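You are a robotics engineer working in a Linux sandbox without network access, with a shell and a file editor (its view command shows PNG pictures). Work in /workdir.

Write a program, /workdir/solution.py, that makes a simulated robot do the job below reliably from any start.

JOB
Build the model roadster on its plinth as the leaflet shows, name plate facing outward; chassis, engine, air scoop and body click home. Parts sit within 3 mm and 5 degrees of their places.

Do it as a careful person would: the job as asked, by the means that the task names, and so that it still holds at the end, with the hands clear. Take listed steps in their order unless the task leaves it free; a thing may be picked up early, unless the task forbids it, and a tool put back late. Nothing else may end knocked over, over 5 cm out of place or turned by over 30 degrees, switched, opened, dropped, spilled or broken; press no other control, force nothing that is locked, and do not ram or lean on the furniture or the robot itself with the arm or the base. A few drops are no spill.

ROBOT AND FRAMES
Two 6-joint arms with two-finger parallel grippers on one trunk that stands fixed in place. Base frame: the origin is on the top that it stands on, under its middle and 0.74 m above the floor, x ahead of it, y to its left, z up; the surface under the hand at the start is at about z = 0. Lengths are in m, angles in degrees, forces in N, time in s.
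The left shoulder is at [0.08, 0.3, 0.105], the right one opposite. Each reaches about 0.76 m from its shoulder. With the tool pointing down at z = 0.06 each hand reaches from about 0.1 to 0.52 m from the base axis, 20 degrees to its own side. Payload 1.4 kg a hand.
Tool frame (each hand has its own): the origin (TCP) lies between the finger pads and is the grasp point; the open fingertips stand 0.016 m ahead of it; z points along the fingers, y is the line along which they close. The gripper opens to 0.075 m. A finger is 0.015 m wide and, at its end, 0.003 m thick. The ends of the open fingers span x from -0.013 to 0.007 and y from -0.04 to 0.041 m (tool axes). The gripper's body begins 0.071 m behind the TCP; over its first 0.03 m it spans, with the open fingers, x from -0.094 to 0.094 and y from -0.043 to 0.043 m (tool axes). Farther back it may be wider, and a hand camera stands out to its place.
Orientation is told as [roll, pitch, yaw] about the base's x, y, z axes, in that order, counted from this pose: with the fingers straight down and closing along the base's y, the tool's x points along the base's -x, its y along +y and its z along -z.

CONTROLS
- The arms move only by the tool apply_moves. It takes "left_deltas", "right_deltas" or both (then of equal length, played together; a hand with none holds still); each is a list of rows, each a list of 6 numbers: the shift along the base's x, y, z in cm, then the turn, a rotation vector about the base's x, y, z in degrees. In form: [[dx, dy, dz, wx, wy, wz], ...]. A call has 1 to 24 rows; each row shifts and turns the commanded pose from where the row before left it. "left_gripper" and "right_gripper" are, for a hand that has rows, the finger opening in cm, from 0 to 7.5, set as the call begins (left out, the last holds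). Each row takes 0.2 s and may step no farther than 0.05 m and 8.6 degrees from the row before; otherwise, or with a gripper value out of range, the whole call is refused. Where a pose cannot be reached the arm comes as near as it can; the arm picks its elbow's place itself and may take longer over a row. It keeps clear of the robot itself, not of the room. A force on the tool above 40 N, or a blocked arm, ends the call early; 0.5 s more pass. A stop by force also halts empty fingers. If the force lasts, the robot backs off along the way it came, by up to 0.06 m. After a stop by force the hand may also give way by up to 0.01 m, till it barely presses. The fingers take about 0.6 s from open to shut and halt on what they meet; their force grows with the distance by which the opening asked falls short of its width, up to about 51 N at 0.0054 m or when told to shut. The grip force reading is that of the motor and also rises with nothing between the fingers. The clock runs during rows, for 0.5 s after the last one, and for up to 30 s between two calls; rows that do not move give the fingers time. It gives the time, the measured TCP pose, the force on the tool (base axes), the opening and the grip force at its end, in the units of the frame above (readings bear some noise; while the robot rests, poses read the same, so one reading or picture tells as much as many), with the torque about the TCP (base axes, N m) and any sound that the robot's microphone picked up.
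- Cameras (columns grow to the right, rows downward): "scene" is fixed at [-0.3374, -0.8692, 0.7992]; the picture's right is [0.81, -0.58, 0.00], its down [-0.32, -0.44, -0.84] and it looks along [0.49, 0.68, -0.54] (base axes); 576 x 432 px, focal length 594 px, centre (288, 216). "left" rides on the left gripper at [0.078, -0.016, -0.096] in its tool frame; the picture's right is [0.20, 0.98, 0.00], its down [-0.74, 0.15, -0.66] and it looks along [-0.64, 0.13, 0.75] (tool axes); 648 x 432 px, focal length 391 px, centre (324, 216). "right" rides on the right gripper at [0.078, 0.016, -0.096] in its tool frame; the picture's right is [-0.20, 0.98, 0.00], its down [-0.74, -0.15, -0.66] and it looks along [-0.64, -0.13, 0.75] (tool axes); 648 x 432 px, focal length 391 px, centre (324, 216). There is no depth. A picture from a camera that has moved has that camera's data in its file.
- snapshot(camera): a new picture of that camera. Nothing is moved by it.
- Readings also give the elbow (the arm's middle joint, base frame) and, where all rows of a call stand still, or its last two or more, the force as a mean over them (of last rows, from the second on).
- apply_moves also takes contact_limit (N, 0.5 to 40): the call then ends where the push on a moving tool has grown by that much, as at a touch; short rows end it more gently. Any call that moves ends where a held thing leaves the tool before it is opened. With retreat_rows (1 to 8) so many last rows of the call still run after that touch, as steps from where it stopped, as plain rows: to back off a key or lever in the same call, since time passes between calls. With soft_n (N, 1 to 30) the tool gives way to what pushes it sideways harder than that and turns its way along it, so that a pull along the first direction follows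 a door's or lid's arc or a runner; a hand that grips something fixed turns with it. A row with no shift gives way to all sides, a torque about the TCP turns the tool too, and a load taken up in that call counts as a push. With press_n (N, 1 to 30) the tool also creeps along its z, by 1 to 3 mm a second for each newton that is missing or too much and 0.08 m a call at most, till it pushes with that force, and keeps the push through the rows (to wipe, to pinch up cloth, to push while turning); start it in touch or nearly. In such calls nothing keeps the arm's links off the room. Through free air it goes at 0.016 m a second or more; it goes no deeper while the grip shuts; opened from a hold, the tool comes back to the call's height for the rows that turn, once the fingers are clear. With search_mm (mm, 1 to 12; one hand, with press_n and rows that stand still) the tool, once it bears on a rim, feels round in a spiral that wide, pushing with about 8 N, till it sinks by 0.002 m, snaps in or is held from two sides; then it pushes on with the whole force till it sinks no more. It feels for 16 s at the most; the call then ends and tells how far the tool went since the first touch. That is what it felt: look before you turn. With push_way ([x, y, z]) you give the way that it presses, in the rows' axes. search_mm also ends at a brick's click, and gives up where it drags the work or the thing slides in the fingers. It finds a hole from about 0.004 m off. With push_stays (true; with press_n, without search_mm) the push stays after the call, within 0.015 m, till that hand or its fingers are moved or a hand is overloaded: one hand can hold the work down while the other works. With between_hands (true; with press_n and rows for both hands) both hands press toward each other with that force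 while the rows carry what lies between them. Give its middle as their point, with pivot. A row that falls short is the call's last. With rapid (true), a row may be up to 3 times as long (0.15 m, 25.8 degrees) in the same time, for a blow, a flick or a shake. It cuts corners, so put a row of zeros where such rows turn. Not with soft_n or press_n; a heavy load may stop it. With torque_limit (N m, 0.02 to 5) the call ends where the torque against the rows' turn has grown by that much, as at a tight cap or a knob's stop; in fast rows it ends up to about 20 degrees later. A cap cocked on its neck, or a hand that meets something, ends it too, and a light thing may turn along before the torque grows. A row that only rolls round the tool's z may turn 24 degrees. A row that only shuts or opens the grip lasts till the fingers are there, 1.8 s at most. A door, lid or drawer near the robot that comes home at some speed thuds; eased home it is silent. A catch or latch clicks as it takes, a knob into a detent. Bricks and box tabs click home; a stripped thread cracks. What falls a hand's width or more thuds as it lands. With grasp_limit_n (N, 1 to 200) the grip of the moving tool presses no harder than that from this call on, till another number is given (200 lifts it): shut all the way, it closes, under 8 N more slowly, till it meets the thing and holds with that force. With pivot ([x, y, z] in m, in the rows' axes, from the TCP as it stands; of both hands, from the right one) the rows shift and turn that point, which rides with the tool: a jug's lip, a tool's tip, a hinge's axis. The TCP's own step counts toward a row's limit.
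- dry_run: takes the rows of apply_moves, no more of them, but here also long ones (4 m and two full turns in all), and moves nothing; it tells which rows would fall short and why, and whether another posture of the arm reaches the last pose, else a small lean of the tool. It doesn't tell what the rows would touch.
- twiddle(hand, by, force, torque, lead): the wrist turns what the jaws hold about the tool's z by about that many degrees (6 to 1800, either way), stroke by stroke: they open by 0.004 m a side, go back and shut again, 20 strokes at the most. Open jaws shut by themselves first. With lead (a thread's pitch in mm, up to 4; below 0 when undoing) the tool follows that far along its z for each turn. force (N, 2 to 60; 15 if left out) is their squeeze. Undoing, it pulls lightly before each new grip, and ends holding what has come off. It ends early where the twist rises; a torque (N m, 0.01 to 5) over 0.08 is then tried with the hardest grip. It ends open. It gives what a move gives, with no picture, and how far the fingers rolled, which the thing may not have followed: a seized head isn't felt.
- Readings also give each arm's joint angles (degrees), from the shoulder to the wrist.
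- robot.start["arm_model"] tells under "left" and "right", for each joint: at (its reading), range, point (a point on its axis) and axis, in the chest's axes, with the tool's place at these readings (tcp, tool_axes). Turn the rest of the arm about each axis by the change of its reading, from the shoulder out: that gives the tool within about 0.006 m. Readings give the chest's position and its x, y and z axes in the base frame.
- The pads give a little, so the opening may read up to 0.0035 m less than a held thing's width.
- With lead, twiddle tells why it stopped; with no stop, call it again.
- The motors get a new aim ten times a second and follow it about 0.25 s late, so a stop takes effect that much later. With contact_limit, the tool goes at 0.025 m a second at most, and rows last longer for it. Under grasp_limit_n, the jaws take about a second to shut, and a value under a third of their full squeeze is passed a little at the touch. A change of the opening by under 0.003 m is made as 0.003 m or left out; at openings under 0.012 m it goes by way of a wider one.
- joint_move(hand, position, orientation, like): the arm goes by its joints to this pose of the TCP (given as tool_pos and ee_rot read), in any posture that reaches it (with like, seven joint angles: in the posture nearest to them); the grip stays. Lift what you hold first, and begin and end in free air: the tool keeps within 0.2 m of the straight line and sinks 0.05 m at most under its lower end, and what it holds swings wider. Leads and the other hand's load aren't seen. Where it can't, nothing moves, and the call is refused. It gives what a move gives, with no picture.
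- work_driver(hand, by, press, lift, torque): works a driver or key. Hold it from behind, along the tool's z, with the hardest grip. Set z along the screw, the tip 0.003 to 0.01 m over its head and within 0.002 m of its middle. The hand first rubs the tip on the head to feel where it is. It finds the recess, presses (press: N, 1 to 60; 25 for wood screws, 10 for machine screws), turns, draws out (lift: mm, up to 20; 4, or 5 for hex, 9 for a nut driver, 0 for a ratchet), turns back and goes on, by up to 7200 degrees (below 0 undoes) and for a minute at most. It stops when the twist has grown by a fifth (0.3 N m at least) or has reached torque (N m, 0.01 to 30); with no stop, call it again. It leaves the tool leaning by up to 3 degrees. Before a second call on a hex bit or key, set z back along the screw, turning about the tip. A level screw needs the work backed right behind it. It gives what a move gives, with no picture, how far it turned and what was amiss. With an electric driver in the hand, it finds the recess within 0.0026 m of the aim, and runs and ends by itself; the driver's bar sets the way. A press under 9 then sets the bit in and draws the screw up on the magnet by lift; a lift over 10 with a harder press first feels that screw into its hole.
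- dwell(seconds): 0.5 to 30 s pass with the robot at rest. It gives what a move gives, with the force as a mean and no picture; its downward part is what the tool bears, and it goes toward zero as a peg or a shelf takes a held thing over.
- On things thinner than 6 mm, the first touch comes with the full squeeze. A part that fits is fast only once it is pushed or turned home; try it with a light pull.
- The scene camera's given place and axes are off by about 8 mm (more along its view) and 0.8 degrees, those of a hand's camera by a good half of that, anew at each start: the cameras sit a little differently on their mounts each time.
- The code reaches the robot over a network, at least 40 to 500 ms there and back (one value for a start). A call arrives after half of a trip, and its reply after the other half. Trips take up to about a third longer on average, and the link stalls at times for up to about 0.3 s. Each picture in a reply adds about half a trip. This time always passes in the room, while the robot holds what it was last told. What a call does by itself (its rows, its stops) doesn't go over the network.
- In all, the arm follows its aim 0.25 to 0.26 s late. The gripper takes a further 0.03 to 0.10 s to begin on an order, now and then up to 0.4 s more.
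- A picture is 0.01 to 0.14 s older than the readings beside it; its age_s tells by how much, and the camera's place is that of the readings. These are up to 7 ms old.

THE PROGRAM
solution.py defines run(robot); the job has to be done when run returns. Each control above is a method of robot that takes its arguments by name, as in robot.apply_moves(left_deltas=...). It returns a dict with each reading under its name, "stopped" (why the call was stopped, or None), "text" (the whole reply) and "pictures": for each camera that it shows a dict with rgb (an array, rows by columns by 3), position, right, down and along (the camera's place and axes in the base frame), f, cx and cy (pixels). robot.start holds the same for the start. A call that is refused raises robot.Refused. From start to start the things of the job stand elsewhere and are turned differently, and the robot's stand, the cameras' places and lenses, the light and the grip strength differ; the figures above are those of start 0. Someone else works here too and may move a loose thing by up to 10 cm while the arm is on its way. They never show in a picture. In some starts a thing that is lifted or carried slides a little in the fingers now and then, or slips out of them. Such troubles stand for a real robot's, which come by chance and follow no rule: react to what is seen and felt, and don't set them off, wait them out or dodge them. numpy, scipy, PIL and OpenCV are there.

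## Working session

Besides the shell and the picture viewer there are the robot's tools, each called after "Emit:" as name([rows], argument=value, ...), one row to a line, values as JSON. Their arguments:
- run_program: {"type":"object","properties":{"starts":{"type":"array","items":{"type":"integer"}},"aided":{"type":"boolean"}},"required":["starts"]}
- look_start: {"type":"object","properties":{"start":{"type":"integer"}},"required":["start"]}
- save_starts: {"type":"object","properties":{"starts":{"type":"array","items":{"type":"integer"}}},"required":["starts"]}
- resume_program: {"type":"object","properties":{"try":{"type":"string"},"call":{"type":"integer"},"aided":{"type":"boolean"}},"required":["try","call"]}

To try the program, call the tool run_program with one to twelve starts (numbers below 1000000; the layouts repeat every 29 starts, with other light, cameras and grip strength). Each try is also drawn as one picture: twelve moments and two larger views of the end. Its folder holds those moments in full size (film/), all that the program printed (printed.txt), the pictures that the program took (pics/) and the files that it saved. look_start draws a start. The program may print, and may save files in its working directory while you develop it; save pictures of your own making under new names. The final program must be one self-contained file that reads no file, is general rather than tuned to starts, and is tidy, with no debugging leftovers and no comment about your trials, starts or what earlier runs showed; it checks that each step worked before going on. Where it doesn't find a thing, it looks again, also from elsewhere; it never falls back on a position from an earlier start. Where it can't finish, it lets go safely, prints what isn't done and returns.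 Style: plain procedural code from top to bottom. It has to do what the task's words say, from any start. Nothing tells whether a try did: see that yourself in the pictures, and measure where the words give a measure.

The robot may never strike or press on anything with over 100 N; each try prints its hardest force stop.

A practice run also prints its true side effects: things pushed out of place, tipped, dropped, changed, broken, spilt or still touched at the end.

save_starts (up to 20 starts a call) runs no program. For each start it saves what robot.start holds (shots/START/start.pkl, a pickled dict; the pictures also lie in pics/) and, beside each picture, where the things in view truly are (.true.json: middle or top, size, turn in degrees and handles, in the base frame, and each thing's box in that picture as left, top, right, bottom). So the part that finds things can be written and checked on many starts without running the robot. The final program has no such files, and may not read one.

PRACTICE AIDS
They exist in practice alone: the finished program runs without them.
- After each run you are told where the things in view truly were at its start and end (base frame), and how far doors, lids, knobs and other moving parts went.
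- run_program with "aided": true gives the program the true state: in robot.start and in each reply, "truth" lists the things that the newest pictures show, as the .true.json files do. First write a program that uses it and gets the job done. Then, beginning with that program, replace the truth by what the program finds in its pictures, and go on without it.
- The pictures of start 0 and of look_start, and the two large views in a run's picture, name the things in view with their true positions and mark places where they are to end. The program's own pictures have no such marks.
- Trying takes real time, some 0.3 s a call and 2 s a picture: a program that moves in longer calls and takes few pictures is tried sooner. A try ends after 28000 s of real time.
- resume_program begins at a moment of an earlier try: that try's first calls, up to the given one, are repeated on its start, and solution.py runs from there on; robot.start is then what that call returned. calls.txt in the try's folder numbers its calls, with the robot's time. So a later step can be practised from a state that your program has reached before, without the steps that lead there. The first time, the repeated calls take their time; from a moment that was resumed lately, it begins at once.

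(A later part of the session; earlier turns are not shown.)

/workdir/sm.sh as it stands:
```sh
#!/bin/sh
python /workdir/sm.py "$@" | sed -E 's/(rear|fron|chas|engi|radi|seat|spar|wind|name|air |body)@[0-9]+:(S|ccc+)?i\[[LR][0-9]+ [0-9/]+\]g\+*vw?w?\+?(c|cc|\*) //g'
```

```bash
cd /workdir && ./sm.sh 032 | cut -c1-260
```

```text
032_start119 engi@238:i[L36 37/37]gvi[R36 0/0]gv* radi@301:i[L~11 7/7]gi[R30 0/0]gvc air @368:i[L~14 0/0]gi[R14 7/7]gvw* seat@446:i[R~7 14/0]gi[R7 14/15]gvwc ccccccc END 704c 159p 264s
032_start122 air @384:i[L22 15/14]gvrr+v*{283 'heard: pop'] None}*{285 'heard: pop'] None}rr+v*{305 'heard: pop'] None}*r{308 'heard: pop'] None}*{311 'heard: pop'] None}r+vw*{330 'heard: pop'] None}rr+v*{350 'heard: pop'] None}*{352 'heard: pop'] None}*r{356 
032_start123 chas@151:i[L50 3/0]gv*w engi@210:i[L35 9/23]gvwww+v* seat@355:i[L~10 52/37]gi[R7 15/14]gvwwc body@488:ccci[R~58 0/0]gcccci[L58 7/7]gv* name@773:i[R~4 4/0]g+v+ii[R54 22/22]gvSii[R54 30/29]g+v+vwcc cccccc END 786c 187p 322s
032_start124 chas@196:i[L~50 3/0]gi[L50 0/0]gv* air @327:ii[L22 7/7]gvrr+v* seat@426:i[R~7 0/0]gi[R~7 0/0]gi[L7 14/14]gvcc seat@482:i[L7 22/22]gvwww+cc seat@544:cccc<OFF seat>ci[L7 15/14]gvcc body@640:ccci[R~58 0/0]gccci[L58 7/7]gv* cccccccc END 798c 184p 354s
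032_start125 rear@93:Si[L6 3/15]gvccci engi@209:i[L35 0/1]gvwww* air @305:i[L14 7/7]gvrr+vw* seat@374:i[R~7 5/14]gi[R7 14/15]gvc ccccccc END 626c 147p 245s
032_start127 chas@156:i[L50 0/0]gv*w seat@339:i[L~7 10/7]gi[L7 0/0]gvcc seat@412:i[R~7 0/0]gi[L7 22/22]gvc ccccccc END 627c 144p 262s
032_start129 chas@146:i[L50 3/0]gvw*w engi@234:iiSi[L36 0/0]gvw* air @373:i[L14 14/14]gvww+vwww+v* body@570:cccci[R~58 7/7]gccci[L58 7/7]gv* cccccccc END 726c 185p 355s
032_start145 rear@151:Si[L6 1/0]gSi[L6 7/7]gvc seat@496:i[R7 0/0]gvwwwvc spar@602:i[R30 7/7]gvwwwcc cccccc END 724c 155p 271s
032_start150 chas@165:i[L50 9/7]gv*w air @336:i[L14 7/6]iSii[L22 7/7]gvw* seat@430:i[R7 24/30]gvwwwc cccccc END 620c 154p 275s
032_start163 chas@158:i[L50 0/0]gv*w radi@263:i[L~30 0/0]g{222 'stopped in row 4 (left hand): the held thing left the t}i[L30 37/52]gvc air @344:i[L~22 1/0]gi[L14 0/0]gv* seat@476:i[R~20 0/0]gi[L7 22/22]gvwwwcc ccccccc END 687c 153p 286s
032_start167 air @317:i[L22 30/52]gv+ii[L14 7/7]gv* seat@466:i[R~7 37/52]gi[L7 14/14]gvw+cc spar@600:i[R~30 0/0]gi[L30 0/0]gvwwcc cccccc END 718c 158p 306s
032_start170 radi@250:i[L30 22/22]gvwww+vwc air @686:i[L~22 15/15]gi[R~22 0/0]gi[none]Sii[none]SiSiSiSiSi[R22 30/60]gv+i[R14 14/14]gvrr+v* body@827:ccci[R58 0/0]gv*r ccccccc END 983c 276p 600s
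```

```bash
cd /workdir && cat final.sh sm.sh && ls runs/032_start145 && cat src/20_parts.py
```

```text
#!/bin/bash
cd /workdir; cat src/*.py | grep -v '^ *note(' > solution.py; python -c "import ast;ast.parse(open('solution.py').read())"; grep -n "note" solution.py; wc -l solution.py
#!/bin/sh
python /workdir/sm.py "$@" | sed -E 's/(rear|fron|chas|engi|radi|seat|spar|wind|name|air |body)@[0-9]+:(S|ccc+)?i\[[LR][0-9]+ [0-9/]+\]g\+*vw?w?\+?(c|cc|\*) //g'
calls.txt
end.jpg
film
film.png
log.txt
o
pics
printed.txt
solution.py


# ---------------------------------------------------------------- the kit (x forward, z up, origin under the socket)

LEAN = 27 * DEG


def plinth_shape():
    pieces = [(block(both(114.3), (-74.3, 59.3), (0, 14)), "slate", "sharp"),
              (block(both(30), both(18.7), (14, 38), 2), "slate", "sharp"),
              (block(both(31.9), around(-66, 5.85), (14, 22)), "slate", "sharp"),
              (block(both(27.3), around(-66, 2.2), (14, 22)), "any", "hole")]
    return pieces + [(block(around(x, 1.65), around(y, 8.2), (14, 16.3)), "slate", "sharp")
                     for x in (-70.9, -45.3, 54.3, 77.9) for y in both(38.5)]


def axle_shape(radius, width):
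    pieces = [(lathe([(-32, 3), (32, 3)], 1, sides=12), "chrome", "smooth")]
    for s in (-1, 1):
        tyre = [(32, radius - 1.5), (33.5, radius), (30.5 + width, radius), (32 + width, radius - 1.5)]
        hub = [(31.9, 0.625 * radius), (32.1 + width, 0.625 * radius)]
        pieces += [(lathe([(s * y, r) for y, r in tyre], 1, sides=24), "black", "smooth"),
                   (lathe([(s * y, r) for y, r in hub], 1, sides=20), "any", "sharp")]
    return pieces


def chassis_shape():
    boxes = [block(both(87.8), both(24.9), (9.6, 13.9)), block((-49.7, -6.3), both(23.75), (13.9, 19), 1.5),
             block(around(46, 9), both(5), (13.9, 21), 1.2), block(around(77.1, 2.05), both(8.9), (13.9, 21.8), 1.2)]
    for s in (-1, 1):
        boxes += [block(x, around(22 * s, 2.9), (0, 9.6)) for x in ((-87.8, -66.6), (-57.4, 57.4), (66.6, 87.8))]
        boxes += [block(around(-30, 5), around(11.5 * s, 3.5), (19, 25), 1.2)]
    return [(box, "red", "sharp") for box in boxes]


def engine_shape():
    pieces = [(block(both(15.85), both(12), (0, 16.8)), "orange", "sharp"),
              (block(both(6), both(3), (16.8, 22), 0.9), "orange", "sharp"),
              (lathe([(15.85, 5.1), (19.1, 5.1)], 0, (0, 0, 8.65), 12), "chrome", "sharp")]
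    for s in (-1, 1):
        cover = block(both(13.7), both(2.7), both(1.75)) @ spin(0, -34 * s * DEG).T + (0, 13.6 * s, 14.25)
        pieces += [(cover, "chrome", "sharp"), (lathe([(-15.5, 1.4), (8.5, 1.4)], 0, (0, 16.7 * s, 3.3), 8), "any", "smooth")]
    return pieces


def radiator_shape():
    lamps = [lathe([(-0.7, 2.2), (4, 4.6), (5.6, 4.6)], 0, (0, y, 13.9), 12) for y in both(19.4)]
    return [(cushion(both(5.35), both(15), (0, 30), 2.7), "teal", "smooth"),
            (block((4.85, 6), both(11.25), (2.7, 27.3)), "grille", "sharp"),
            (block(both(2.4), both(9.2), (0, 8)), "any", "hole")] + [(lamp, "any", "smooth") for lamp in lamps]


def scoop_shape():
    dots = [lathe([(10.4, 2.45), (11.25, 2.45)], 0, (0, y, 10.5), 12) for y in both(3.1)]
    return [(cushion(both(10.9), both(6.9), (0, 15), 1.8), "chrome", "smooth"),
            (block(both(10.39), both(6.39), (0.51, 14.49)), "chrome", "sharp"),
            (block(both(6.3), both(3.3), (0, 5.5)), "any", "hole")] + [(dot, "red", "sharp") for dot in dots]


def seat_shape():
    return [(cushion((-10.3, 10.2), both(10), (0, 9.9), 2.4), "brown", "smooth"),
            (cushion((-16.7, -9.7), both(9.8), (0, 32), 2.4), "brown", "smooth")]


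def body_shape():
    sections = ((-61.2, 23.2, 13.3), (-58.2, 26, 19.4), (-51.4, 28.8, 26), (24.3, 28.8, 26), (36.5, 27.2, 26), (50.3, 21, 26))
    shoulder = [(5 * np.cos(a) - 5, 5 * np.sin(a) - 5) for a in np.radians([0, 30, 60, 90])]
    shell = [(x, s * (y + dy), h) for x, y, z in sections for s in (-1, 1)
             for dy, h in [(0, 0)] + [(dy, z + dz) for dy, dz in shoulder]]
    return [(np.array(shell, float), "teal", "smooth"), (block(both(22.1), both(24.1), (0, 26)), "any", "hole"),
            (block(around(29.6, 2.2), both(15.3), (17, 26)), "any", "hole"),
            (lathe([(26, 2.9), (33.2, 2.9), (34.2, 1.9)], 2, (-39.3, 0, 0), 12), "any", "sharp")]


def spare_shape():
    return [(lathe([(0, 13.5), (1.2, 15), (6.8, 15), (8, 13.5)], 2, sides=24), "black", "smooth"),
            (lathe([(-0.1, 9.4), (8.1, 9.4)], 2, sides=20), "cream", "sharp"),
            (lathe([(-0.15, 3.1), (8.15, 3.1)], 2, sides=12), "any", "hole")]


def windscreen_shape():
    return [(block(both(1.9), both(24), (10, 28)), "chrome", "sharp"),
            (block(both(1.9), both(22.4), (11.6, 26.4)), "any", "hole"),
            (block(both(1.9), both(15), (0, 10)), "chrome", "sharp")]


def plate_shape():
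    return [(block(both(27), both(2), (0.6, 26)), "gold", "sharp")]


def chassis_board_shape():
    rails = [block(around(x, half), around(5 + s * gap, 1.5), (6, 8.5))
             for x, half, gap in ((-64, 41, 12), (60, 47, 13)) for s in (-1, 1)]
    return [(box, "wood", "sharp") for box in [block(both(120), both(110), (0, 6))] + rails]


def coach_board_shape():
    rails = [block(around(x, half), around(78.3 + s * 4.6, 1.9), (6, 13)) for x, half in ((-55.3, 17), (50, 20)) for s in (-1, 1)]
    stand = lathe([(6, 4), (10.3, 4)], 2, (65, 5, 0), 8)
    return [(box, "wood", "sharp") for box in [block(both(110), both(110), (0, 6))] + rails] + [(stand, "wood", "smooth")]


def leaflet_shape():
    sheet = block((0, 1), both(210), (0, 297)) @ spin(1, LEAN).T
    return [(np.vstack([sheet, block((192, 193), both(210), (0, 1))]), "paper", "sharp")]


# Sections of a finger from its tip back: z, x of the near and the far edge, and the thickness at each.
FINGER = ((16, 5.3, -3.8, 2.8, 2.9), (14, 6.3, -6, 3.4, 2.1), (6, 7, -14.6, 4.5, 2.7), (-6, 6.8, -25, 6.7, 4.7),
          (-14, 7.2, -32, 8.5, 6.8), (-24, 7.1, -42, 13, 10.2), (-34, 7.1, -53.7, 17.1, 13.7),
          (-44, 7.3, -72.7, 21.2, 16.6), (-52, 6.5, -93, 25.1, 18.9), (-70, 6.5, -93, 25.1, 18.9))


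def finger_shape(s):
    rings = [np.array([(near, 0.035 * (16 - z), z), (far, 0.035 * (16 - z), z), (near, a, z), (far, b, z)]) * (1, s, 1)
             for z, near, far, a, b in FINGER]
    return [(np.vstack(pair), "black", "smooth") for pair in zip(rings, rings[1:])]


def resting_ways(model):
    """Turns that lay the model on each of the faces it can rest on, the upright one first."""
    planes = facets(model["corners"])[0]
    reach = model["corners"] - model["weight"]
    ways = [np.eye(3)]
    for normal in planes[:, :3]:
        R = Rotation.align_vectors([-UP], [normal])[0].as_matrix()
        tipped = spin(2, np.arange(12) * 30 * DEG) @ (np.sin(11 * DEG), 0, -np.cos(11 * DEG)) @ R
        steady = (reach @ tipped.T).max(0).min() > (reach @ normal).max()
        if steady and all((model["alike"][:, :3, :3] @ normal @ -way[2]).max() < 0.95 for way in ways):
            ways.append(R)
    return np.array(ways)


def kit_item(shape, spacing=1.0, half_turns=(), round_axis=None):
    """Model of a thing. It looks the same after half a turn about the given axes, and after any about its round axis."""
    model = build(shape, spacing)
    turns = np.array([np.eye(3)] + [spin(axis, np.pi) for axis in half_turns])
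    if round_axis is not None:
        turns = (turns[:, None] @ spin(round_axis, np.arange(24) * 15 * DEG)).reshape(-1, 3, 3)
    model["alike"] = pose(turns, model["middle"] - turns @ model["middle"])
    model["round"], model["weight"] = round_axis, model["spot"].mean(0)
    model["feet"] = np.vstack([model["corners"][:: 1 + len(model["corners"]) // 100], model["spot"][:120]])
    model["rests"] = resting_ways(model)
    return model


KIT = {"plinth": kit_item(plinth_shape(), 2), "leaflet": kit_item(leaflet_shape(), 5),
       "chassis board": kit_item(chassis_board_shape(), 3), "coach board": kit_item(coach_board_shape(), 3),
       "chassis": kit_item(chassis_shape(), 1.3), "body": kit_item(body_shape(), 1.2),
       "rear axle": kit_item(axle_shape(19, 14), 1, [2], 1), "front axle": kit_item(axle_shape(16, 8), 1, [2], 1),
       "engine": kit_item(engine_shape(), 0.8), "radiator": kit_item(radiator_shape(), 0.8),
       "name plate": kit_item(plate_shape()), "spare wheel": kit_item(spare_shape(), 0.8, [0], 2),
       "seat": kit_item(seat_shape(), 0.8), "windscreen": kit_item(windscreen_shape(), 1, [2]),
       "air scoop": kit_item(scoop_shape(), 0.6)}
FINGERS = {s: build(finger_shape(s), 1.5) for s in (-1, 1)}
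PALM = build([(block((-94, 12), both(43), (-170, -71)), "black", "sharp")], 10)
FLOORS = ("chassis board", "coach board", "plinth")

# Where the fingers take each part: the point between them, the axis along which they close, the width there,
# how far their tips reach beyond that point, and a cost.
GRIPS = {"rear axle": [((0, 0, 0), 0, 6, 6, 0)], "front axle": [((0, 0, 0), 0, 6, 6, 0)],
         "chassis": [((0, 0, 8), 1, 49.8, 5, 0), ((0, 0, 10), 1, 49.8, 3.5, 1),
                     ((22, 0, 8), 1, 49.8, 5, 1.5), ((-22, 0, 9), 1, 49.8, 5, 1.5)],
         "engine": [((0, 0, 12), 1, 35.6, 5.5, 0), ((1.6, 0, 10), 0, 35, 4, 0.5)],
         "radiator": [((0.3, 0, 21), 0, 11.4, 6, 0), ((0, 0, 24.5), 1, 30, 3.5, 0.7), ((0, 0, 15), 2, 30, 3, 2),
                      ((0, 0, 23.5), 1, 30, 1, 2.5), ((0, 7, 15), 2, 30, 3, 3), ((0, -7, 15), 2, 30, 3, 3),
                      ((0, 0, 15), 2, 30, -1, 5)],
         "air scoop": [((0, 0, 9), 1, 13.8, 3.7, 0), ((0.2, 0, 9), 0, 22.2, 3.7, 0.5), ((0, 0, 7.5), 2, 15, 4, 1)],
         "seat": [((-13.2, 0, 22), 0, 7, 6, 0), ((-13.2, 0, 24), 1, 19.6, 5, 1), ((-13.2, 0, 27), 1, 19.6, 2, 1.5),
                  ((0, 0, 6), 1, 20, 3.5, 0.7), ((3, 0, 5), 2, 9.9, 4, 1)],
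         "body": [((-4, 0, 14), 1, 57.6, 6, 0), ((8, 0, 15), 1, 57.6, 5, 0.7)],
         "spare wheel": [((0, 0, 5.5), 1, 30, 3, 0), ((0, 0, 6), 1, 30, 1.5, 1.5)],
         "windscreen": [((0, 0, 21), 0, 3.8, 6, 0), ((0, 0, 21), 1, 48, 4, 1.5), ((0, 0, 26), 1, 48, 0, 3),
                        ((0, 0, 23), 1, 48, -1, 4), ((0, 0, 23), 1, 48, -2.5, 5)],
         "name plate": [((0, 0, 18), 1, 4, 6, 0), ((0, 0, 18), 0, 54, 4, 1.5), ((0, 0, 23), 0, 54, 0, 3),
                        ((0, 0, 20), 0, 54, -1, 4), ((0, 0, 20), 0, 54, -2.5, 5)]}

# The leaflet's steps: the part, the floor that it goes on, its place and turn there, the depth of its socket,
# and whether it clicks. The racks on the coach board are told in the same way.
STEPS = (("rear axle", "plinth", (-58, 0, 33, 0), 3, False), ("front axle", "plinth", (66, 0, 30, 0), 3, False),
         ("chassis", "plinth", (4, 0, 28.4, 0), 10, True), ("engine", "plinth", (50, 0, 42.3, 0), 7, True),
         ("radiator", "plinth", (81.1, 0, 42.3, 0), 7.5, False), ("air scoop", "plinth", (50, 0, 59.1, 0), 5, True),
         ("seat", "plinth", (-26, 11.5, 47.4, 0), 6, False), ("seat", "plinth", (-26, -11.5, 47.4, 0), 6, False),
         ("body", "plinth", (-24, 0, 42.3, 0), 5, True), ("spare wheel", "plinth", (-63.3, 0, 68.3, 0), 7, False),
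         ("windscreen", "plinth", (5.6, 0, 59.3, 0), 8.5, False), ("name plate", "plinth", (0, -66, 13.4, 0), 8.5, False))
RACKS = (("spare wheel", "coach board", (65, 5, 10.5, 0), 5.5, False),
         ("windscreen", "coach board", (-55.5, 78.3, 6, -90), 7, False),
         ("name plate", "coach board", (49.7, 78.3, 5.5, 0), 7, False),
         ("name plate", "coach board", (49.7, 78.3, 5.5, 180), 7, False))
```

```bash
cd /workdir && cat src/90_work.py
```

```text
# ---------------------------------------------------------------- taking, carrying and fitting parts

SHEET = 0.005


def turned_weights(R, weights):
    """Weights given in the axes of R, in the outer axes."""
    return block_diag(R, R) @ weights @ block_diag(R, R).T


def carried(arm):
    """Bring the pose of the part in the hand up to date, and give it."""
    arm["load"]["pose"] = tool_now(arm) @ arm["held"]
    return arm["load"]["pose"]


def see_load(arm, leg, pictures, others=()):
    """Find in pictures how the part sits in the fingers, where it may have slid or turned. Tells whether it was seen.

    A sheet that is held by its faces shows only its edge to the hand's own camera, which tells nothing.
    The air scoop's mirror images pass for edges, so it takes more to believe that it has turned.
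    """
    thing, tool, alone = arm["load"], tool_now(arm), len(pictures) == 1
    if alone and leg["width"] < SHEET:
        return True
    pinch = tool @ pose(p=(0, 0, 0.016 - leg["bite"]))
    group = [(thing["model"], inv(pinch) @ tool @ arm["held"])]
    fits, swivel = [], 1.5 if alone and thing["kind"] == "air scoop" else 4
    for slid in (0, 3, 6, 9):
        weights = turned_weights(pinch[:3, :3], belief((2, 0.4, 0.25 if alone and not slid else 1.5), (0.7, swivel, 0.7)))
        for x, tilt in ((0, 0), (-3, 0), (3, 0), (0, -10), (0, 10), (0, -20), (0, 20)):
            begin = pinch @ pose(spin(1, tilt * DEG), (x * MM, 0, slid * MM))
            T, found, _ = fit(group, begin, pictures, others, weights, None, (3, 1.5, 1), 250)
            shift, angle = apart(T, pinch)
            fits.append((found - 0.05 * (slid > 0) - 0.008 * shift / MM - 0.016 * angle / DEG / swivel, found, T))
        _, found, T = max(fits, key=lambda option: option[0])
        if found > 0.7:
            break
    note("load", thing, pictures, T @ group[0][1], found, between(pinch, T) @ block_diag(pinch[:3, :3], pinch[:3, :3]), others, tool, arm["held"], leg["bite"])
    if found > 0.4:
        arm["held"] = inv(tool) @ T @ group[0][1]
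    carried(arm)
    return found > 0.4


def take(world, thing, leg):
    """Grip a part and lift it. Tells whether it is in the hand."""
    arm, grasp = leg["arm"], leg["grasp"]
    if not park(world, other_arm(world, arm)):
        return False
    if not travel(world, arm, angles_for(arm, backed(thing["pose"] @ grasp, STAND_OFF)), leg["wide"]):
        return False
    before = thing["pose"]
    if not refit(world, [thing], snap(arm), belief((2, 2, 0.4), (0.7, 0.7, 3)), 0.35 if thing["kind"] == "air scoop" else 0.45):
        return False
    tool = like(thing["model"], thing["pose"], before) @ grasp
    near = backed(tool, 0.014)
    if not (glide(arm, near, 0.008) and settle(arm, near) and glide(arm, tool) and settle(arm, tool, MM, 2)):
        arm["failures"].append((angles_for(arm, tool), 2))
        glide(arm, backed(tool_now(arm), STAND_OFF))
        return False
    miss = between(tool, tool_now(arm))[:3]
    if miss[2] > MM and np.linalg.norm(miss) > 2 * MM:  # a finger rests on something, which it would drag along
        settle(arm, shifted(tool, miss[2] * UP), MM, 2)
    taken = inv(tool_now(arm)) @ tool
    set_fingers(arm, 0)
    set_fingers(arm, 0)
    note("gripped", arm, leg, taken)
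    slip = between(np.eye(4), taken) * (1, 0, 1, 0, 1, 0)
    arm.update(load=thing, width=leg["width"], held=nudged(np.eye(4), slip) @ inv(grasp))
    for rise, step in ((0.015, 0.003), (0.02, 0.008)):
        if holding(arm):
            glide(arm, shifted(tool_now(arm), rise * UP), step)
    if not holding(arm):
        arm["failures"].append((angles_for(arm, tool), 1.5))
        let_go(world, arm, leg["wide"])
        return False
    see_load(arm, leg, [snap(arm)])
    return True


def let_go(world, arm, opening):
    """Open the fingers where they are and draw them away."""
    thing = arm["load"]
    thing["pose"] = lowered(thing["model"], carried(arm), relief(world["things"]))[0]
    arm["load"] = None
    drive(arm, [arm["angles"] + arm["bias"]])
    set_fingers(arm, opening)
    away = tool_now(arm)
    glide(arm, backed(away, 0.015))
    glide(arm, backed(away, STAND_OFF), 0.01)


def tool_for(arm, T):
    """The tool pose that brings the part in the hand to pose T."""
    return like(arm["load"]["model"], T, carried(arm)) @ inv(arm["held"])


def bring(world, arm, T):
    """Carry the part in the hand to pose T. Tells whether it got there."""
    return holding(arm) and travel(world, arm, angles_for(arm, T @ inv(arm["held"]))) and holding(arm)


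def take_in(world, leg, step, in_doubt):
    """Find the part in the hand and what it goes on anew, in doubt from two sides. Tells whether both were seen."""
    arm, site = leg["arm"], site_of(world, step)
    picture = snap(arm)
    seen = see_load(arm, leg, [picture])
    carried(arm)
    if not refit_site(world, step, picture):
        return False
    side = (in_doubt or not seen or leg["width"] < SHEET) and side_view(world, arm["load"], site)
    return bool(side) and see_load(arm, leg, [picture, side], bodies(site) + hand_of(arm)) or seen


def hover(world, leg, step, offset, in_doubt=False):
    """Hold the part so many mm off its place and look again. Tells whether it got there and all was seen."""
    arm = leg["arm"]
    there = settle(arm, tool_for(arm, place_for(world["things"], step) @ pose(p=np.multiply(offset, MM))), 1.5 * MM, 2)
    return there and holding(arm) and take_in(world, leg, step, in_doubt)


def shortfall(arm, goal):
    """The step from its goal to where the part in the hand is."""
    return between(goal, like(arm["load"]["model"], carried(arm), goal))


def thread(world, leg, step, stops):
    """Take the part in the hand down past its neighbours from stop to stop. Tells whether it got down without catching."""
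    arm = leg["arm"]
    for k, stop in enumerate(stops):
        if not hover(world, leg, step, stop):
            return False
        aim = place_for(world["things"], step) @ pose(p=np.multiply(stop, MM))
        if k > 0 and shortfall(arm, aim)[2] > 3 * MM:
            note("CAUGHT")
            return False
        if k + 1 < len(stops):
            settle(arm, tool_for(arm, aim), MM, 2)
    return True


def bear_down(arm, goal, force, sway=0, rock=0):
    """Press the part in the hand down in the bearing of its goal, swaying it by so many mm or rocking it by so many degrees.

    Gives its height over the goal, which counts as endless where it has slid off to one side.
    """
    model, here = arm["load"]["model"], carried(arm)
    goal_here = like(model, goal, here)
    here = pose(goal_here[:3, :3], np.r_[(goal_here if sway else here)[:2, 3], here[2, 3]])
    twist, hinge = min(sway * MM / model["radius"] / 4, 2.5 * DEG), unit(tool_now(arm)[:3, 1] * (1, 1, 0))
    moves = [np.r_[sway * MM * np.cos(a), sway * MM * np.sin(a), 0, rock * DEG * np.cos(a) * hinge + twist * np.sin(2 * a) * UP]
             for a in np.arange(11 if sway or rock else 0) * 45 * DEG + CHANCE.uniform(0, 2 * np.pi)]
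    push(arm, [nudged(here, move) @ inv(arm["held"]) for move in moves + [np.zeros(6)]], force, here[:3, 3])
    miss = shortfall(arm, goal)
    note("down", arm, miss, force, sway + rock * 100)
    return miss[2] if np.hypot(*miss[:2]) < 5 * MM else np.inf


def learn_from_touch(arm, rise):
    """A touch tells the part's height better than the camera does: move it so much higher along the line of sight."""
    ray = unit(middle_of(arm["load"]) - (tool_now(arm) @ arm["mount"])[:3, 3])
    arm["held"] = inv(tool_now(arm)) @ shifted(carried(arm), ray * rise / min(ray[2], -0.6))


def feel_in(arm, goal, depth, sure):
    """Lower the part in the hand and work it round until it has sunk into its socket. Gives its height over the goal."""
    high = first = bear_down(arm, goal, 3)
    if 0.6 * depth < high < depth + 0.004:
        learn_from_touch(arm, 0.7 * (depth - 0.5 * MM - high))
        first = shortfall(arm, goal)[2]
    for force, sway in ((3, 5), (2, 7), (2.5, 10)):
        sunk = high < sure or high < min(first - 0.003, 0.5 * depth)
        if holding(arm) and high < depth + 0.004 and not (sunk or arm["clicked"]):
            high = bear_down(arm, goal, force, sway)
    return high


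def click_home(arm, goal, pushes):
    """Press the part in the hand down harder and harder, by (force, degrees of rocking), until it clicks and stays so."""
    for force, rock in pushes:
        if arm["clicked"] or not holding(arm) or bear_down(arm, goal, force, 0, rock) == np.inf:
            break
        for eased in (0.55 * force, 0.2 * force) if arm["clicked"] else ():
            bear_down(arm, goal, eased)


def insert(world, leg, step, attempt):
    """Lower the part in the hand into its place and push it home. Tells whether it went home.

    By a steeply slanted hand a part is only set in; its click waits for the next grasp.
    """
    arm, goal, depth = leg["arm"], place_for(world["things"], step), step[3] * MM
    clicks = step[4] and (apart(leg["origin"], goal)[0] < 0.01 or tool_now(arm)[2, 2] < -np.cos(35 * DEG))
    deep = max(0.5 * depth + 0.6 * MM * step[4], 2.4 * MM)
    aim = shifted(goal, 0.8 * MM * np.sqrt(max(attempt - 1, 0)) * spin(2, attempt * 137 * DEG)[0])
    settle(arm, tool_for(arm, shifted(aim, (depth + 2.5 * MM) * UP)), 0.7 * MM)
    note("hover", shortfall(arm, goal))
    glide(arm, tool_for(arm, aim), 0.002)
    high = feel_in(arm, aim, depth, deep if step[4] else 1.6 * MM)
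    home = holding(arm) and high < deep
    if clicks and home:
        rock = min(4, 1.5 * MM / arm["load"]["model"]["radius"] / DEG)
        click_home(arm, goal, ((7, 0), (12, 0), (17, 0), (22, 0), (22, rock), (27, 0), (32, rock)))
    elif clicks:
        click_home(arm, goal, ((9, 0), (17, 0)) if attempt % 3 == 2 and high < depth + 0.004 else ())
    elif home:
        bear_down(arm, goal, 6)
        if (leg["width"] < SHEET or high > 1.6 * MM) and bear_down(arm, goal, 1) < deep and take_in(world, leg, step, True):
            goal = place_for(world["things"], step)
            home = bear_down(arm, goal, 6) < deep
    bear_down(arm, goal, 1)
    return arm["clicked"] or home and not clicks


def work_in(world, leg, step):
    """Insert the part in the hand, looking again after each miss. Tells whether it went home."""
    arm = leg["arm"]
    arm["clicked"] = False
    for attempt in range(8):
        if not hover(world, leg, step, (0, 0, step[3] + 5), attempt > 0):
            return False
        if insert(world, leg, step, attempt):
            return True
        high = shortfall(arm, place_for(world["things"], step))[2]
        glide(arm, shifted(tool_now(arm), max((step[3] + 5) * MM - high, 0.005) * UP))
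    return False


def ways_out(world, leg, places):
    """These poses and then, for as long as the part is still in the hand, lay-bys that it can be put down at."""
    yield from places
    arm, grasp = leg["arm"], inv(leg["arm"]["held"])
    spots = lay_bys(world, arm["load"])
    costs = reach_costs(arm, spots @ grasp)
    for k in np.argsort(costs)[:20]:
        if holding(arm) and costs[k] + stance(world, arm, arm["load"], spots[k], grasp, leg["width"], False)[0] < np.inf:
            yield spots[k]


def lay_down(world, leg, places):
    """Put the part in the hand down in the first of these poses that it can be brought to or, in a rack, be fitted into."""
    arm, thing = leg["arm"], leg["arm"]["load"]
    for T in ways_out(world, leg, places):
        racks = [rack for rack in RACKS if rack[0] == thing["kind"] and sits(world, dict(thing, pose=T), rack, 3)]
        if not bring(world, arm, shifted(T, 0.025 * UP)):
            continue
        if not racks:
            see_load(arm, leg, [snap(arm)])
            settle(arm, tool_for(arm, shifted(T, 0.01 * UP)))
            glide(arm, tool_for(arm, shifted(T, -0.0015 * UP)), 0.003)
        if not racks or work_in(world, leg, racks[0]):
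            break
    park(world, other_arm(world, arm))
    let_go(world, arm, leg["wide"])


def sits(world, thing, step, share=1.0):
    """Whether a part lies within this share of the play that its place allows."""
    off, angle = gap_between(thing["model"], thing["pose"], place_for(world["things"], step))
    return off < 2.5 * MM * share and angle < 4.4 * DEG * share


def in_place(world, thing, step, picture):
    """Whether a part sits in its place, going by this picture and in doubt by two more."""
    model, plinth, views = thing["model"], world["plinth"], []
    while picture:
        refit_site(world, step, picture)
        views.append((picture, inv(plinth["pose"]) @ picture["pose"]))
        goal, pictures = place_for(world["things"], step), [dict(view, pose=plinth["pose"] @ L) for view, L in views]
        begins = [goal, shifted(goal, (step[3] - 1) * MM * UP)]
        begins += [goal @ pose(spin(axis, tilt * DEG), 0.002 * UP) for axis in (0, 1) for tilt in both(7)]
        fits = [fit([(model, np.eye(4))], T, pictures, bodies(car_of(world), [thing]), belief(2, 4), None, (3, 1.5, 1), 300)
                for T in begins]
        thing["pose"], found, _ = max(fits, key=lambda option: option[1] + 0.04 * (option is fits[0]))
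        note("check", world, thing, pictures, goal, [f[1] for f in fits])
        if found > 0.5 and sits(world, thing, step, (0.75, 0.85, 1)[len(views) - 1]):
            return True
        picture = len(views) < 3 and look_at(world, thing, pictures)
    return False


def mount(world, thing, leg, step):
    """Fit the part in the hand to the car. Tells whether it sits in its place."""
    arm, (kind, _, place, depth, clicks) = leg["arm"], step
    aside = {"seat": (0, 4 * np.sign(place[1])), "body": (-4, 0)}.get(kind)
    stops = [(*aside, high) for high in (46, 30, depth + 6)] if aside else [(0, 0, depth + 20)]
    if bring(world, arm, shifted(leg["target"], place_for(world["things"], step)[:3, :3] @ stops[0] * MM)):
        home = any(thread(world, leg, step, stops) for _ in range(3)) and work_in(world, leg, step)
        park(world, other_arm(world, arm))
        if home:
            let_go(world, arm, leg["loose"])
            return arm["clicked"] if clicks else in_place(world, thing, step, snap(arm))
        if holding(arm):
            arm["failures"].append((arm["angles"], 2))
            glide(arm, shifted(tool_now(arm), (stops[0][2] * MM - shortfall(arm, place_for(world["things"], step))[2]) * UP))
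    lay_down(world, leg, [leg["origin"]])
    survey_again(world)
    return False


def locate(world, step):
    """A loose part for this step, looked at from near by; None if there is none to be seen."""
    for round_ in range(5):
        if round_:
            survey_again(world)
        loose = [thing for thing in world["things"] if thing["kind"] == step[0] and not thing["built"]]
        for thing in sorted(loose, key=lambda thing: apart(thing["pose"], place_for(world["things"], step))[0]):
            if inspect(world, thing):
                world["in_vain"] = []
                return thing
            world["in_vain"].append(middle_of(thing))
    return None


def work_on(world, thing, step):
    """Carry a part to its place, or to a lay-by on the way there. Tells whether it now sits in its place."""
    if not step[4] and sits(world, thing, step):
        return True
    place = place_for(world["things"], step)
    if step[4] and gap_between(thing["model"], thing["pose"], place)[0] < 3.5 * MM:  # so low it can only stand in its socket
        thing["pose"] = place
    goals = place @ thing["model"]["alike"]
    leg = plan(world, thing, goals, True) or plan(world, thing, goals, True)
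    leg = leg or plan(world, thing, tipping_poses(world, thing), False)
    note("plan", thing, leg)
    if leg is None:
        survey_again(world)
    elif take(world, thing, leg):
        if leg["final"]:
            return mount(world, thing, leg, step)
        lay_down(world, leg, [leg["target"], leg["origin"]])
    return False


def steps_left(world):
    return [step for step in STEPS if all(thing["built"] != step for thing in world["things"])]


def check_car(world):
    """Look again at the parts that merely sit on the car; any that is seen to have come off is loose again."""
    for thing in car_of(world)[1:]:
        step = thing["built"]
        picture = not step[4] and "axle" not in step[0] and look_at(world, thing)
        if picture and in_place(world, thing, step, picture):
            thing["pose"] = place_for(world["things"], step)
        elif picture:
            thing["built"] = None
            note("OFF", step[0])


def build_car(world):
    """Take the leaflet's steps in their order, for as long as the next one can be done."""
    tries = dict.fromkeys(STEPS, 0)
    while steps_left(world):
        step = steps_left(world)[0]
        tries[step] += 1
        thing = locate(world, step) if tries[step] <= 16 else None
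        if thing is None:
            break
        if work_on(world, thing, step):
            thing.update(pose=place_for(world["things"], step), built=step)
            note("DONE", step[0])
            for arm in world["arms"]:
                arm["failures"] = []
        if [left[0] for left in steps_left(world)[:1]] in ([], ["body"]):
            check_car(world)


def run(robot):
    world = first_survey(robot)
    if world is None:
        print("Nothing done: the plinth and the parts boards were not found.")
        return
    build_car(world)
    for arm in world["arms"]:
        park(world, arm)
    left = [step[0] for step in steps_left(world)]
    print("Not done: " + ", ".join(left) if left else "The roadster is built.")
```

```bash
cd /workdir && ./sm.sh 032 | grep start122; grep -n "" runs/032_start122/log.txt | sed -n 1,5p; awk '/air scoop/{f=1} f' runs/032_start122/log.txt | grep -v "^ *$" | cut -c1-200 | sed -n 1,5p; wc -l runs/032_start122/log.txt
```

```text
032_start122 air @384:i[L22 15/14]gvrr+v*{283 'heard: pop'] None}*{285 'heard: pop'] None}rr+v*{305 'heard: pop'] None}*r{308 'heard: pop'] None}*{311 'heard: pop'] None}r+vw*{330 'heard: pop'] None}rr+v*{350 'heard: pop'] None}*{352 'heard: pop'] None}*r{356 'heard: pop'] None}*{358 'heard: pop'] None}*r{361 'heard: pop'] None}+vww* body@564:cccci[R~58 0/0]gccccci[L58 7/7]gv* cccccccc END 717c 157p 270s
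1:[40 12s] floors [0.6700000166893005, 0.6600000262260437, 0.7200000286102295]
2:[40 45s] survey [('chass', 380, 341), ('coach', 370, -199), ('plint', 367, 59), ('leafl', 614, 40), ('chass', 278, 286), ('body', 282, -144), ('rear ', 382, 280), ('front', 387, 405), ('engin', 492, 396), ('radia', 388, 196), ('name ', 452, -242), ('spare', 380, -263), ('seat', 409, -83), ('seat', 403, -193), ('winds', 445, -138), ('air s', 484, 240)]
3:[50 49s] inspect rear axle #1 [382. 278.  22.] yaw 178 up [0.08, 0.01, 1.0] [(1.37, 0), (1.35, 0), (0.02, 79), (-0.01, 77)] 2.7
4:[50 50s] PLAN rear axle left final width 6 tilt 4 0
5:[52 51s]   refit rear axle #2 0.65 [-0.3  2.7  0.2 -0.2  0.1  0.2]
[242 93s] inspect air scoop #44 [484. 239.  14.] yaw 136 up [-0.01, -0.0, 1.0] [(1.95, 0), (0.99, 179), (0.94, 179), (0.84, 179)] 2.5
[242 94s] PLAN air scoop left final width 22 tilt 15 14
[244 95s]   refit air scoop #45 0.74 [-1.   0.4 -0.  -0.1 -0.1 -0.6]
[248 95s]   gripped 21.0 of 22.2 [-0.1  0.2  0.6  0.1 -0.1 -0.1]
[251 95s]   load #46 0.69 [-5.3 -0.  -0.1 -0.1  0.4  0.1]
396 runs/032_start122/log.txt
```

```bash
cd /workdir && awk '/inspect air scoop/{f=1} /DONE air/{print; exit} f' runs/032_start122/log.txt | cut -c1-170
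```

```text
[242 93s] inspect air scoop #44 [484. 239.  14.] yaw 136 up [-0.01, -0.0, 1.0] [(1.95, 0), (0.99, 179), (0.94, 179), (0.84, 179)] 2.5
[242 94s] PLAN air scoop left final width 22 tilt 15 14
[244 95s]   refit air scoop #45 0.74 [-1.   0.4 -0.  -0.1 -0.1 -0.6]
[248 95s]   gripped 21.0 of 22.2 [-0.1  0.2  0.6  0.1 -0.1 -0.1]
[251 95s]   load #46 0.69 [-5.3 -0.  -0.1 -0.1  0.4  0.1]
[255 96s]   load #47 0.72 [-0.2 -0.  -0.1  0.1  0.  -0.1]
[255 97s]   refit plinth #48 0.66 [ 0.1 -0.3 -0.8 -0.2  0.  -0.7]
[257 97s]   load #49 0.75 [ 0.  -0.  -0.1 -0.   0.1  0.1]
[257 98s]   refit plinth #50 0.66 [-0.3  0.   0.1 -0.   0.1  0. ]
[258 98s]   hover [-0.4  0.1  6.8 -0.  -0.1 -0.1]
[260 98s]   down 3 0 [-1.  -0.4  3.  -0.1  0.1 -0.1] 21.0
[261 98s]   down 7 0 [-1.6 -0.1  2.7 -0.1  0.2 -0.1] 21.0
[262 98s]   down 12 0 [-1.7  0.3  1.6 -0.1 -0.1 -0.1] 21.0
[263 98s]   down 17 0 [-1.8  0.6  1.  -0.1 -0.  -0.1] 21.0
[264 98s]   down 22 0 [-2.4  1.   0.   0.   0.1 -0.1] 21.0
[265 98s]   down 22 400 [-2.8  2.4 -0.9  0.4  0.1 -0. ] 21.0
[266 98s]   down 27 0 [-3.5  3.1 -4.   0.5  0.1 -0. ] 21.0
[267 98s]   down 32 400 [-5.9  1.8 -6.8 -0.4  0.5 -0.1] 21.0
[268 98s]   down 1 0 [-1.5 -1.5  2.8 -1.6 -1.  -0.1] 21.0
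[271 98s]   load #51 0.72 [-0.  -0.  -0.1  0.   0.4 -0. ]
[271 99s]   refit plinth #52 0.65 [-0.4 -0.5 -0.2 -0.   0.  -0.1]
[273 101s]   refit plinth #53 0.63 [-1.4 -1.1 -3.9 -0.5 -0.2  0.8]
[273 102s]   load2 #54 0.74 [ 1.4  0.2 -1.9  0.2  0.4 -0.4]
[276 102s]   hover [ 0.8 -0.8  8.3 -0.2 -0.3  0. ]
[278 102s]   down 3 0 [-0.4 -0.   1.6  0.2  0.3  0. ] 21.0
[279 102s]   down 7 0 [-0.5  0.   0.2  0.2  0.3  0. ] 21.0
[280 102s]   down 12 0 [-0.8  0.6 -0.3  0.2  0.1  0. ] 21.0
[281 102s]    !! ['heard: snap'] None
[281 102s]   down 17 0 [-1.5  1.  -1.8  0.2  0.1  0. ] 21.0
[282 102s]   down 9.350000000000001 0 [-0.6  0.4 -0.5 -0.1 -0.4  0. ] 21.0
[283 102s]    !! ['heard: pop'] None
[283 102s]   down 3.4000000000000004 0 [-0.1  0.2  1.  -0.1 -0.3  0. ] 21.0
[284 102s]    !! ['heard: snap'] None
[284 102s]   down 22 0 [-1.1  1.9 -2.4  0.5  0.2  0. ] 21.0
[285 102s]    !! ['heard: pop'] None
[285 102s]   down 12.100000000000001 0 [-0.2  1.1 -0.4 -0.  -0.6 -0. ] 21.0
[286 102s]   down 4.4 0 [-0.2  0.2  0.9 -0.3 -0.7 -0.1] 21.0
[287 102s]   down 22 400 [-1.9  1.4 -2.6  0.2  0.2 -0.1] 21.0
[288 102s]   down 27 0 [-3.1  2.6 -4.7  0.6  0.5 -0. ] 21.0
[289 102s]   down 32 400 [-4.9  2.8 -9.2 -0.2  0.5  0. ] 21.0
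[290 102s]   down 1 0 [-0.9 -1.   1.1 -1.7 -1.3 -0.1] 21.0
[293 102s]   load #55 0.79 [ 0.2 -0.   0.  -0.1 -0.4  0.1]
[293 104s]   refit plinth #56 0.66 [-0.1  0.3 -0.1  0.1 -0.  -0. ]
[295 105s]   refit plinth #57 0.62 [-1.2 -1.9 -3.4 -0.5 -0.1  0.7]
[295 105s]   load2 #58 0.79 [ 0.1  0.1 -0.2  0.1 -0.7 -0.2]
[298 105s]   hover [ 0.3 -0.1  7.7 -0.1 -0.1 -0.1]
[300 105s]   down 3 0 [-0.1 -0.5  1.4 -0.   0.  -0.1] 21.0
[301 105s]   down 7 0 [-0.1  0.4  0.6  0.   0.1 -0.1] 21.0
[302 105s]   down 12 0 [-0.6  0.7 -0.  -0.   0.1 -0.1] 21.0
[303 105s]    !! ['heard: snap'] None
[303 105s]   down 17 0 [-0.4  1.1 -1.6  0.3  0.2 -0.1] 21.0
[304 105s]   down 9.350000000000001 0 [-0.1  0.4 -0.7  0.1 -0.2 -0.1] 21.0
[305 105s]    !! ['heard: pop'] None
[305 105s]   down 3.4000000000000004 0 [ 0.1  0.2  0.3 -0.  -0.3 -0.1] 21.0
[306 105s]   down 22 0 [-1.3  1.4 -2.5  0.4  0.4 -0.1] 21.0
[307 105s]    !! ['heard: snap'] None
[307 105s]   down 22 400 [-1.5  2.6 -3.8  0.7  0.3  0.1] 21.0
[308 105s]    !! ['heard: pop'] None
[308 105s]   down 12.100000000000001 0 [ 0.   0.8 -1.1  0.  -0.4  0.1] 21.0
[309 105s]   down 4.4 0 [-0.   0.4  1.1 -0.4 -0.4  0.1] 21.0
[310 106s]    !! ['heard: snap'] None
[310 106s]   down 27 0 [-2.7  2.7 -4.5  0.6  0.9  0.1] 21.0
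[311 106s]    !! ['heard: pop'] None
[311 106s]   down 14.850000000000001 0 [-0.4  1.4 -1.5 -0.4 -0.8  0.1] 21.0
[312 106s]   down 5.4 0 [-0.1  0.9  0.8 -0.5 -0.9  0. ] 21.0
[313 106s]   down 32 400 [-4.4  3.3 -9.1  0.7  1.4  0. ] 21.0
[314 106s]   down 1 0 [-0.2 -0.2  1.2 -1.3 -1.5 -0.1] 21.0
[317 106s]   load #59 0.8 [ 0.   0.  -0.  -0.1  1.2  0.1]
[317 107s]   refit plinth #60 0.66 [ 0.2  0.1 -0.   0.   0.  -0. ]
[319 108s]   refit plinth #61 0.62 [-1.2 -2.  -3.4 -0.6 -0.1  0.8]
[319 108s]   load2 #62 0.79 [-0.2  0.   0.3 -0.1  0.4  0. ]
[322 108s]   hover [ 0.1 -0.7  7.7 -0.   0.   0.1]
[324 108s]   down 3 0 [-0.6  0.5  3.9  0.1  0.   0.1] 21.0
[325 108s]   down 3 5 [-0.8  1.2  1.8  0.1 -0.  -0.1] 21.0
[326 108s]   down 7 0 [-0.3  0.5  0.7  0.1  0.  -0.1] 21.0
[327 108s]   down 12 0 [-0.6  0.8 -0.1  0.2  0.1 -0.1] 21.0
[328 109s]    !! ['heard: snap'] None
[328 109s]   down 17 0 [-0.8  1.4 -1.5  0.2 -0.1 -0.1] 21.0
[329 109s]   down 9.350000000000001 0 [-0.3  1.  -0.1  0.  -0.4 -0.1] 21.0
[330 109s]    !! ['heard: pop'] None
[330 109s]   down 3.4000000000000004 0 [-0.2  0.9  1.7 -0.  -0.5 -0.1] 21.0
[331 109s]   down 22 0 [-1.8  2.1 -1.9  0.5  0.5 -0.1] 21.0
[332 109s]   down 22 400 [-1.9  3.3 -3.5  0.7 -0.  -0.1] 21.0
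[333 109s]   down 27 0 [-2.8  3.8 -5.   0.8  0.2 -0.1] 21.0
[334 109s]   down 32 400 [-5.1  2.7 -9.  -0.1  0.5 -0.1] 21.0
[335 109s]   down 1 0 [-1.1 -0.8  1.5 -1.4 -1.2 -0.1] 21.0
[338 109s]   load #63 0.82 [ 0.1 -0.   0.   0.   0.5 -0. ]
[338 110s]   refit plinth #64 0.66 [ 0.1  0.1  0.  -0.2  0.1  0.1]
[340 111s]   refit plinth #65 0.61 [-0.6 -2.2 -3.  -0.4  0.7  0.7]
[340 111s]   load2 #66 0.77 [-0.4  0.1  0.4  0.1 -0.3 -0.2]
[343 111s]   hover [-1.1 -0.2  7.9 -0.  -0.1  0. ]
[345 111s]   down 3 0 [ 0.8 -0.5  1.5 -0.  -0.2 -0.2] 21.0
[346 111s]   down 7 0 [-0.7 -0.2  0.9  0.1  0.1 -0.2] 21.0
[347 111s]   down 12 0 [-1.2  0.2 -0.4  0.2  0.2 -0.3] 21.0
[348 112s]    !! ['heard: snap'] None
[348 112s]   down 17 0 [-1.   0.9 -1.4  0.4  0.  -0.2] 21.0
[349 112s]   down 9.350000000000001 0 [-0.5  0.6 -0.8  0.2 -0.2 -0.2] 21.0
[350 112s]    !! ['heard: pop'] None
[350 112s]   down 3.4000000000000004 0 [-0.1  0.1  1.3 -0.  -0.4 -0.2] 21.0
[351 112s]    !! ['heard: snap'] None
[351 112s]   down 22 0 [-1.6  1.5 -2.6  0.6  0.3 -0.2] 21.0
[352 112s]    !! ['heard: pop'] None
[352 112s]   down 12.100000000000001 0 [-0.8  1.  -0.8  0.1 -0.6 -0.2] 21.0
[353 112s]   down 4.4 0 [-0.4  0.   0.8  0.  -0.2 -0.2] 21.0
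[354 112s]    !! ['heard: snap'] None
[354 112s]   down 22 400 [-2.4  0.9 -2.4  0.4  0.5 -0.1] 21.0
[355 112s]   down 12.100000000000001 0 [-1.   0.  -0.9 -0.2 -0.4 -0.1] 21.0
[356 112s]    !! ['heard: pop'] None
[356 112s]   down 4.4 0 [-0.9 -0.3  1.  -0.2 -0.4 -0.2] 21.0
[357 112s]    !! ['heard: snap'] None
[357 112s]   down 27 0 [-3.8  2.8 -5.1  0.9  0.9 -0.1] 21.0
[358 112s]    !! ['heard: pop'] None
[358 112s]   down 14.850000000000001 0 [-0.7  1.1 -1.  -0.1 -0.9 -0.1] 21.0
[359 112s]   down 5.4 0 [-0.6 -0.1  0.9 -0.3 -0.8 -0.2] 21.0
[360 112s]    !! ['heard: snap'] None
[360 112s]   down 32 400 [-3.6  4.7 -9.2  2.   1.1  0. ] 21.0
[361 112s]    !! ['heard: pop'] None
[361 112s]   down 1 0 [ 0.2  0.3  1.3 -0.7 -1.8 -0. ] 21.0
[364 112s]   load #67 0.82 [ 0.2 -0.   0.  -0.2 -0.8  0.2]
[364 112s]   refit plinth #68 0.66 [ 0.2  0.4  0.1  0.2 -0.1  0. ]
[366 113s]   refit plinth #69 0.61 [-1.7 -1.9 -3.2 -0.6  0.5  0.8]
[366 114s]   load2 #70 0.82 [-0.1  0.1  0.1 -0.1 -0.6  0. ]
[369 114s]   hover [ 2.   1.6  8.1  0.  -0.  -0.1]
[371 114s]   down 3 0 [-0.6  1.3  4.8 -0.1 -0.1 -0.1] 21.0
[372 114s]   down 3 5 [-0.2  0.1  4.3  0.3  0.1  0.3] 21.0
[373 114s]   down 2 7 [-0.7 -1.   1.4  0.4  0.9  0.2] 21.0
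[374 114s]   down 7 0 [-0.1 -0.2  0.   0.3  0.6  0.1] 21.0
[375 114s]   down 12 0 [-0.5 -0.7 -0.6  0.3  0.4 -0. ] 21.0
[376 114s]    !! ['heard: snap'] None
[376 114s]   down 17 0 [-0.7 -0.5 -2.   0.4  0.4 -0. ] 21.0
[377 114s]   down 9.350000000000001 0 [-0.3 -0.7 -1.2  0.1 -0.1 -0. ] 21.0
[378 114s]   down 3.4000000000000004 0 [-0.2 -0.8 -0.4  0.  -0.1 -0. ] 21.0
[379 114s]   down 1 0 [-0.1 -0.9  0.1  0.  -0.1 -0. ] 21.0
[384 114s] DONE air scoop
```

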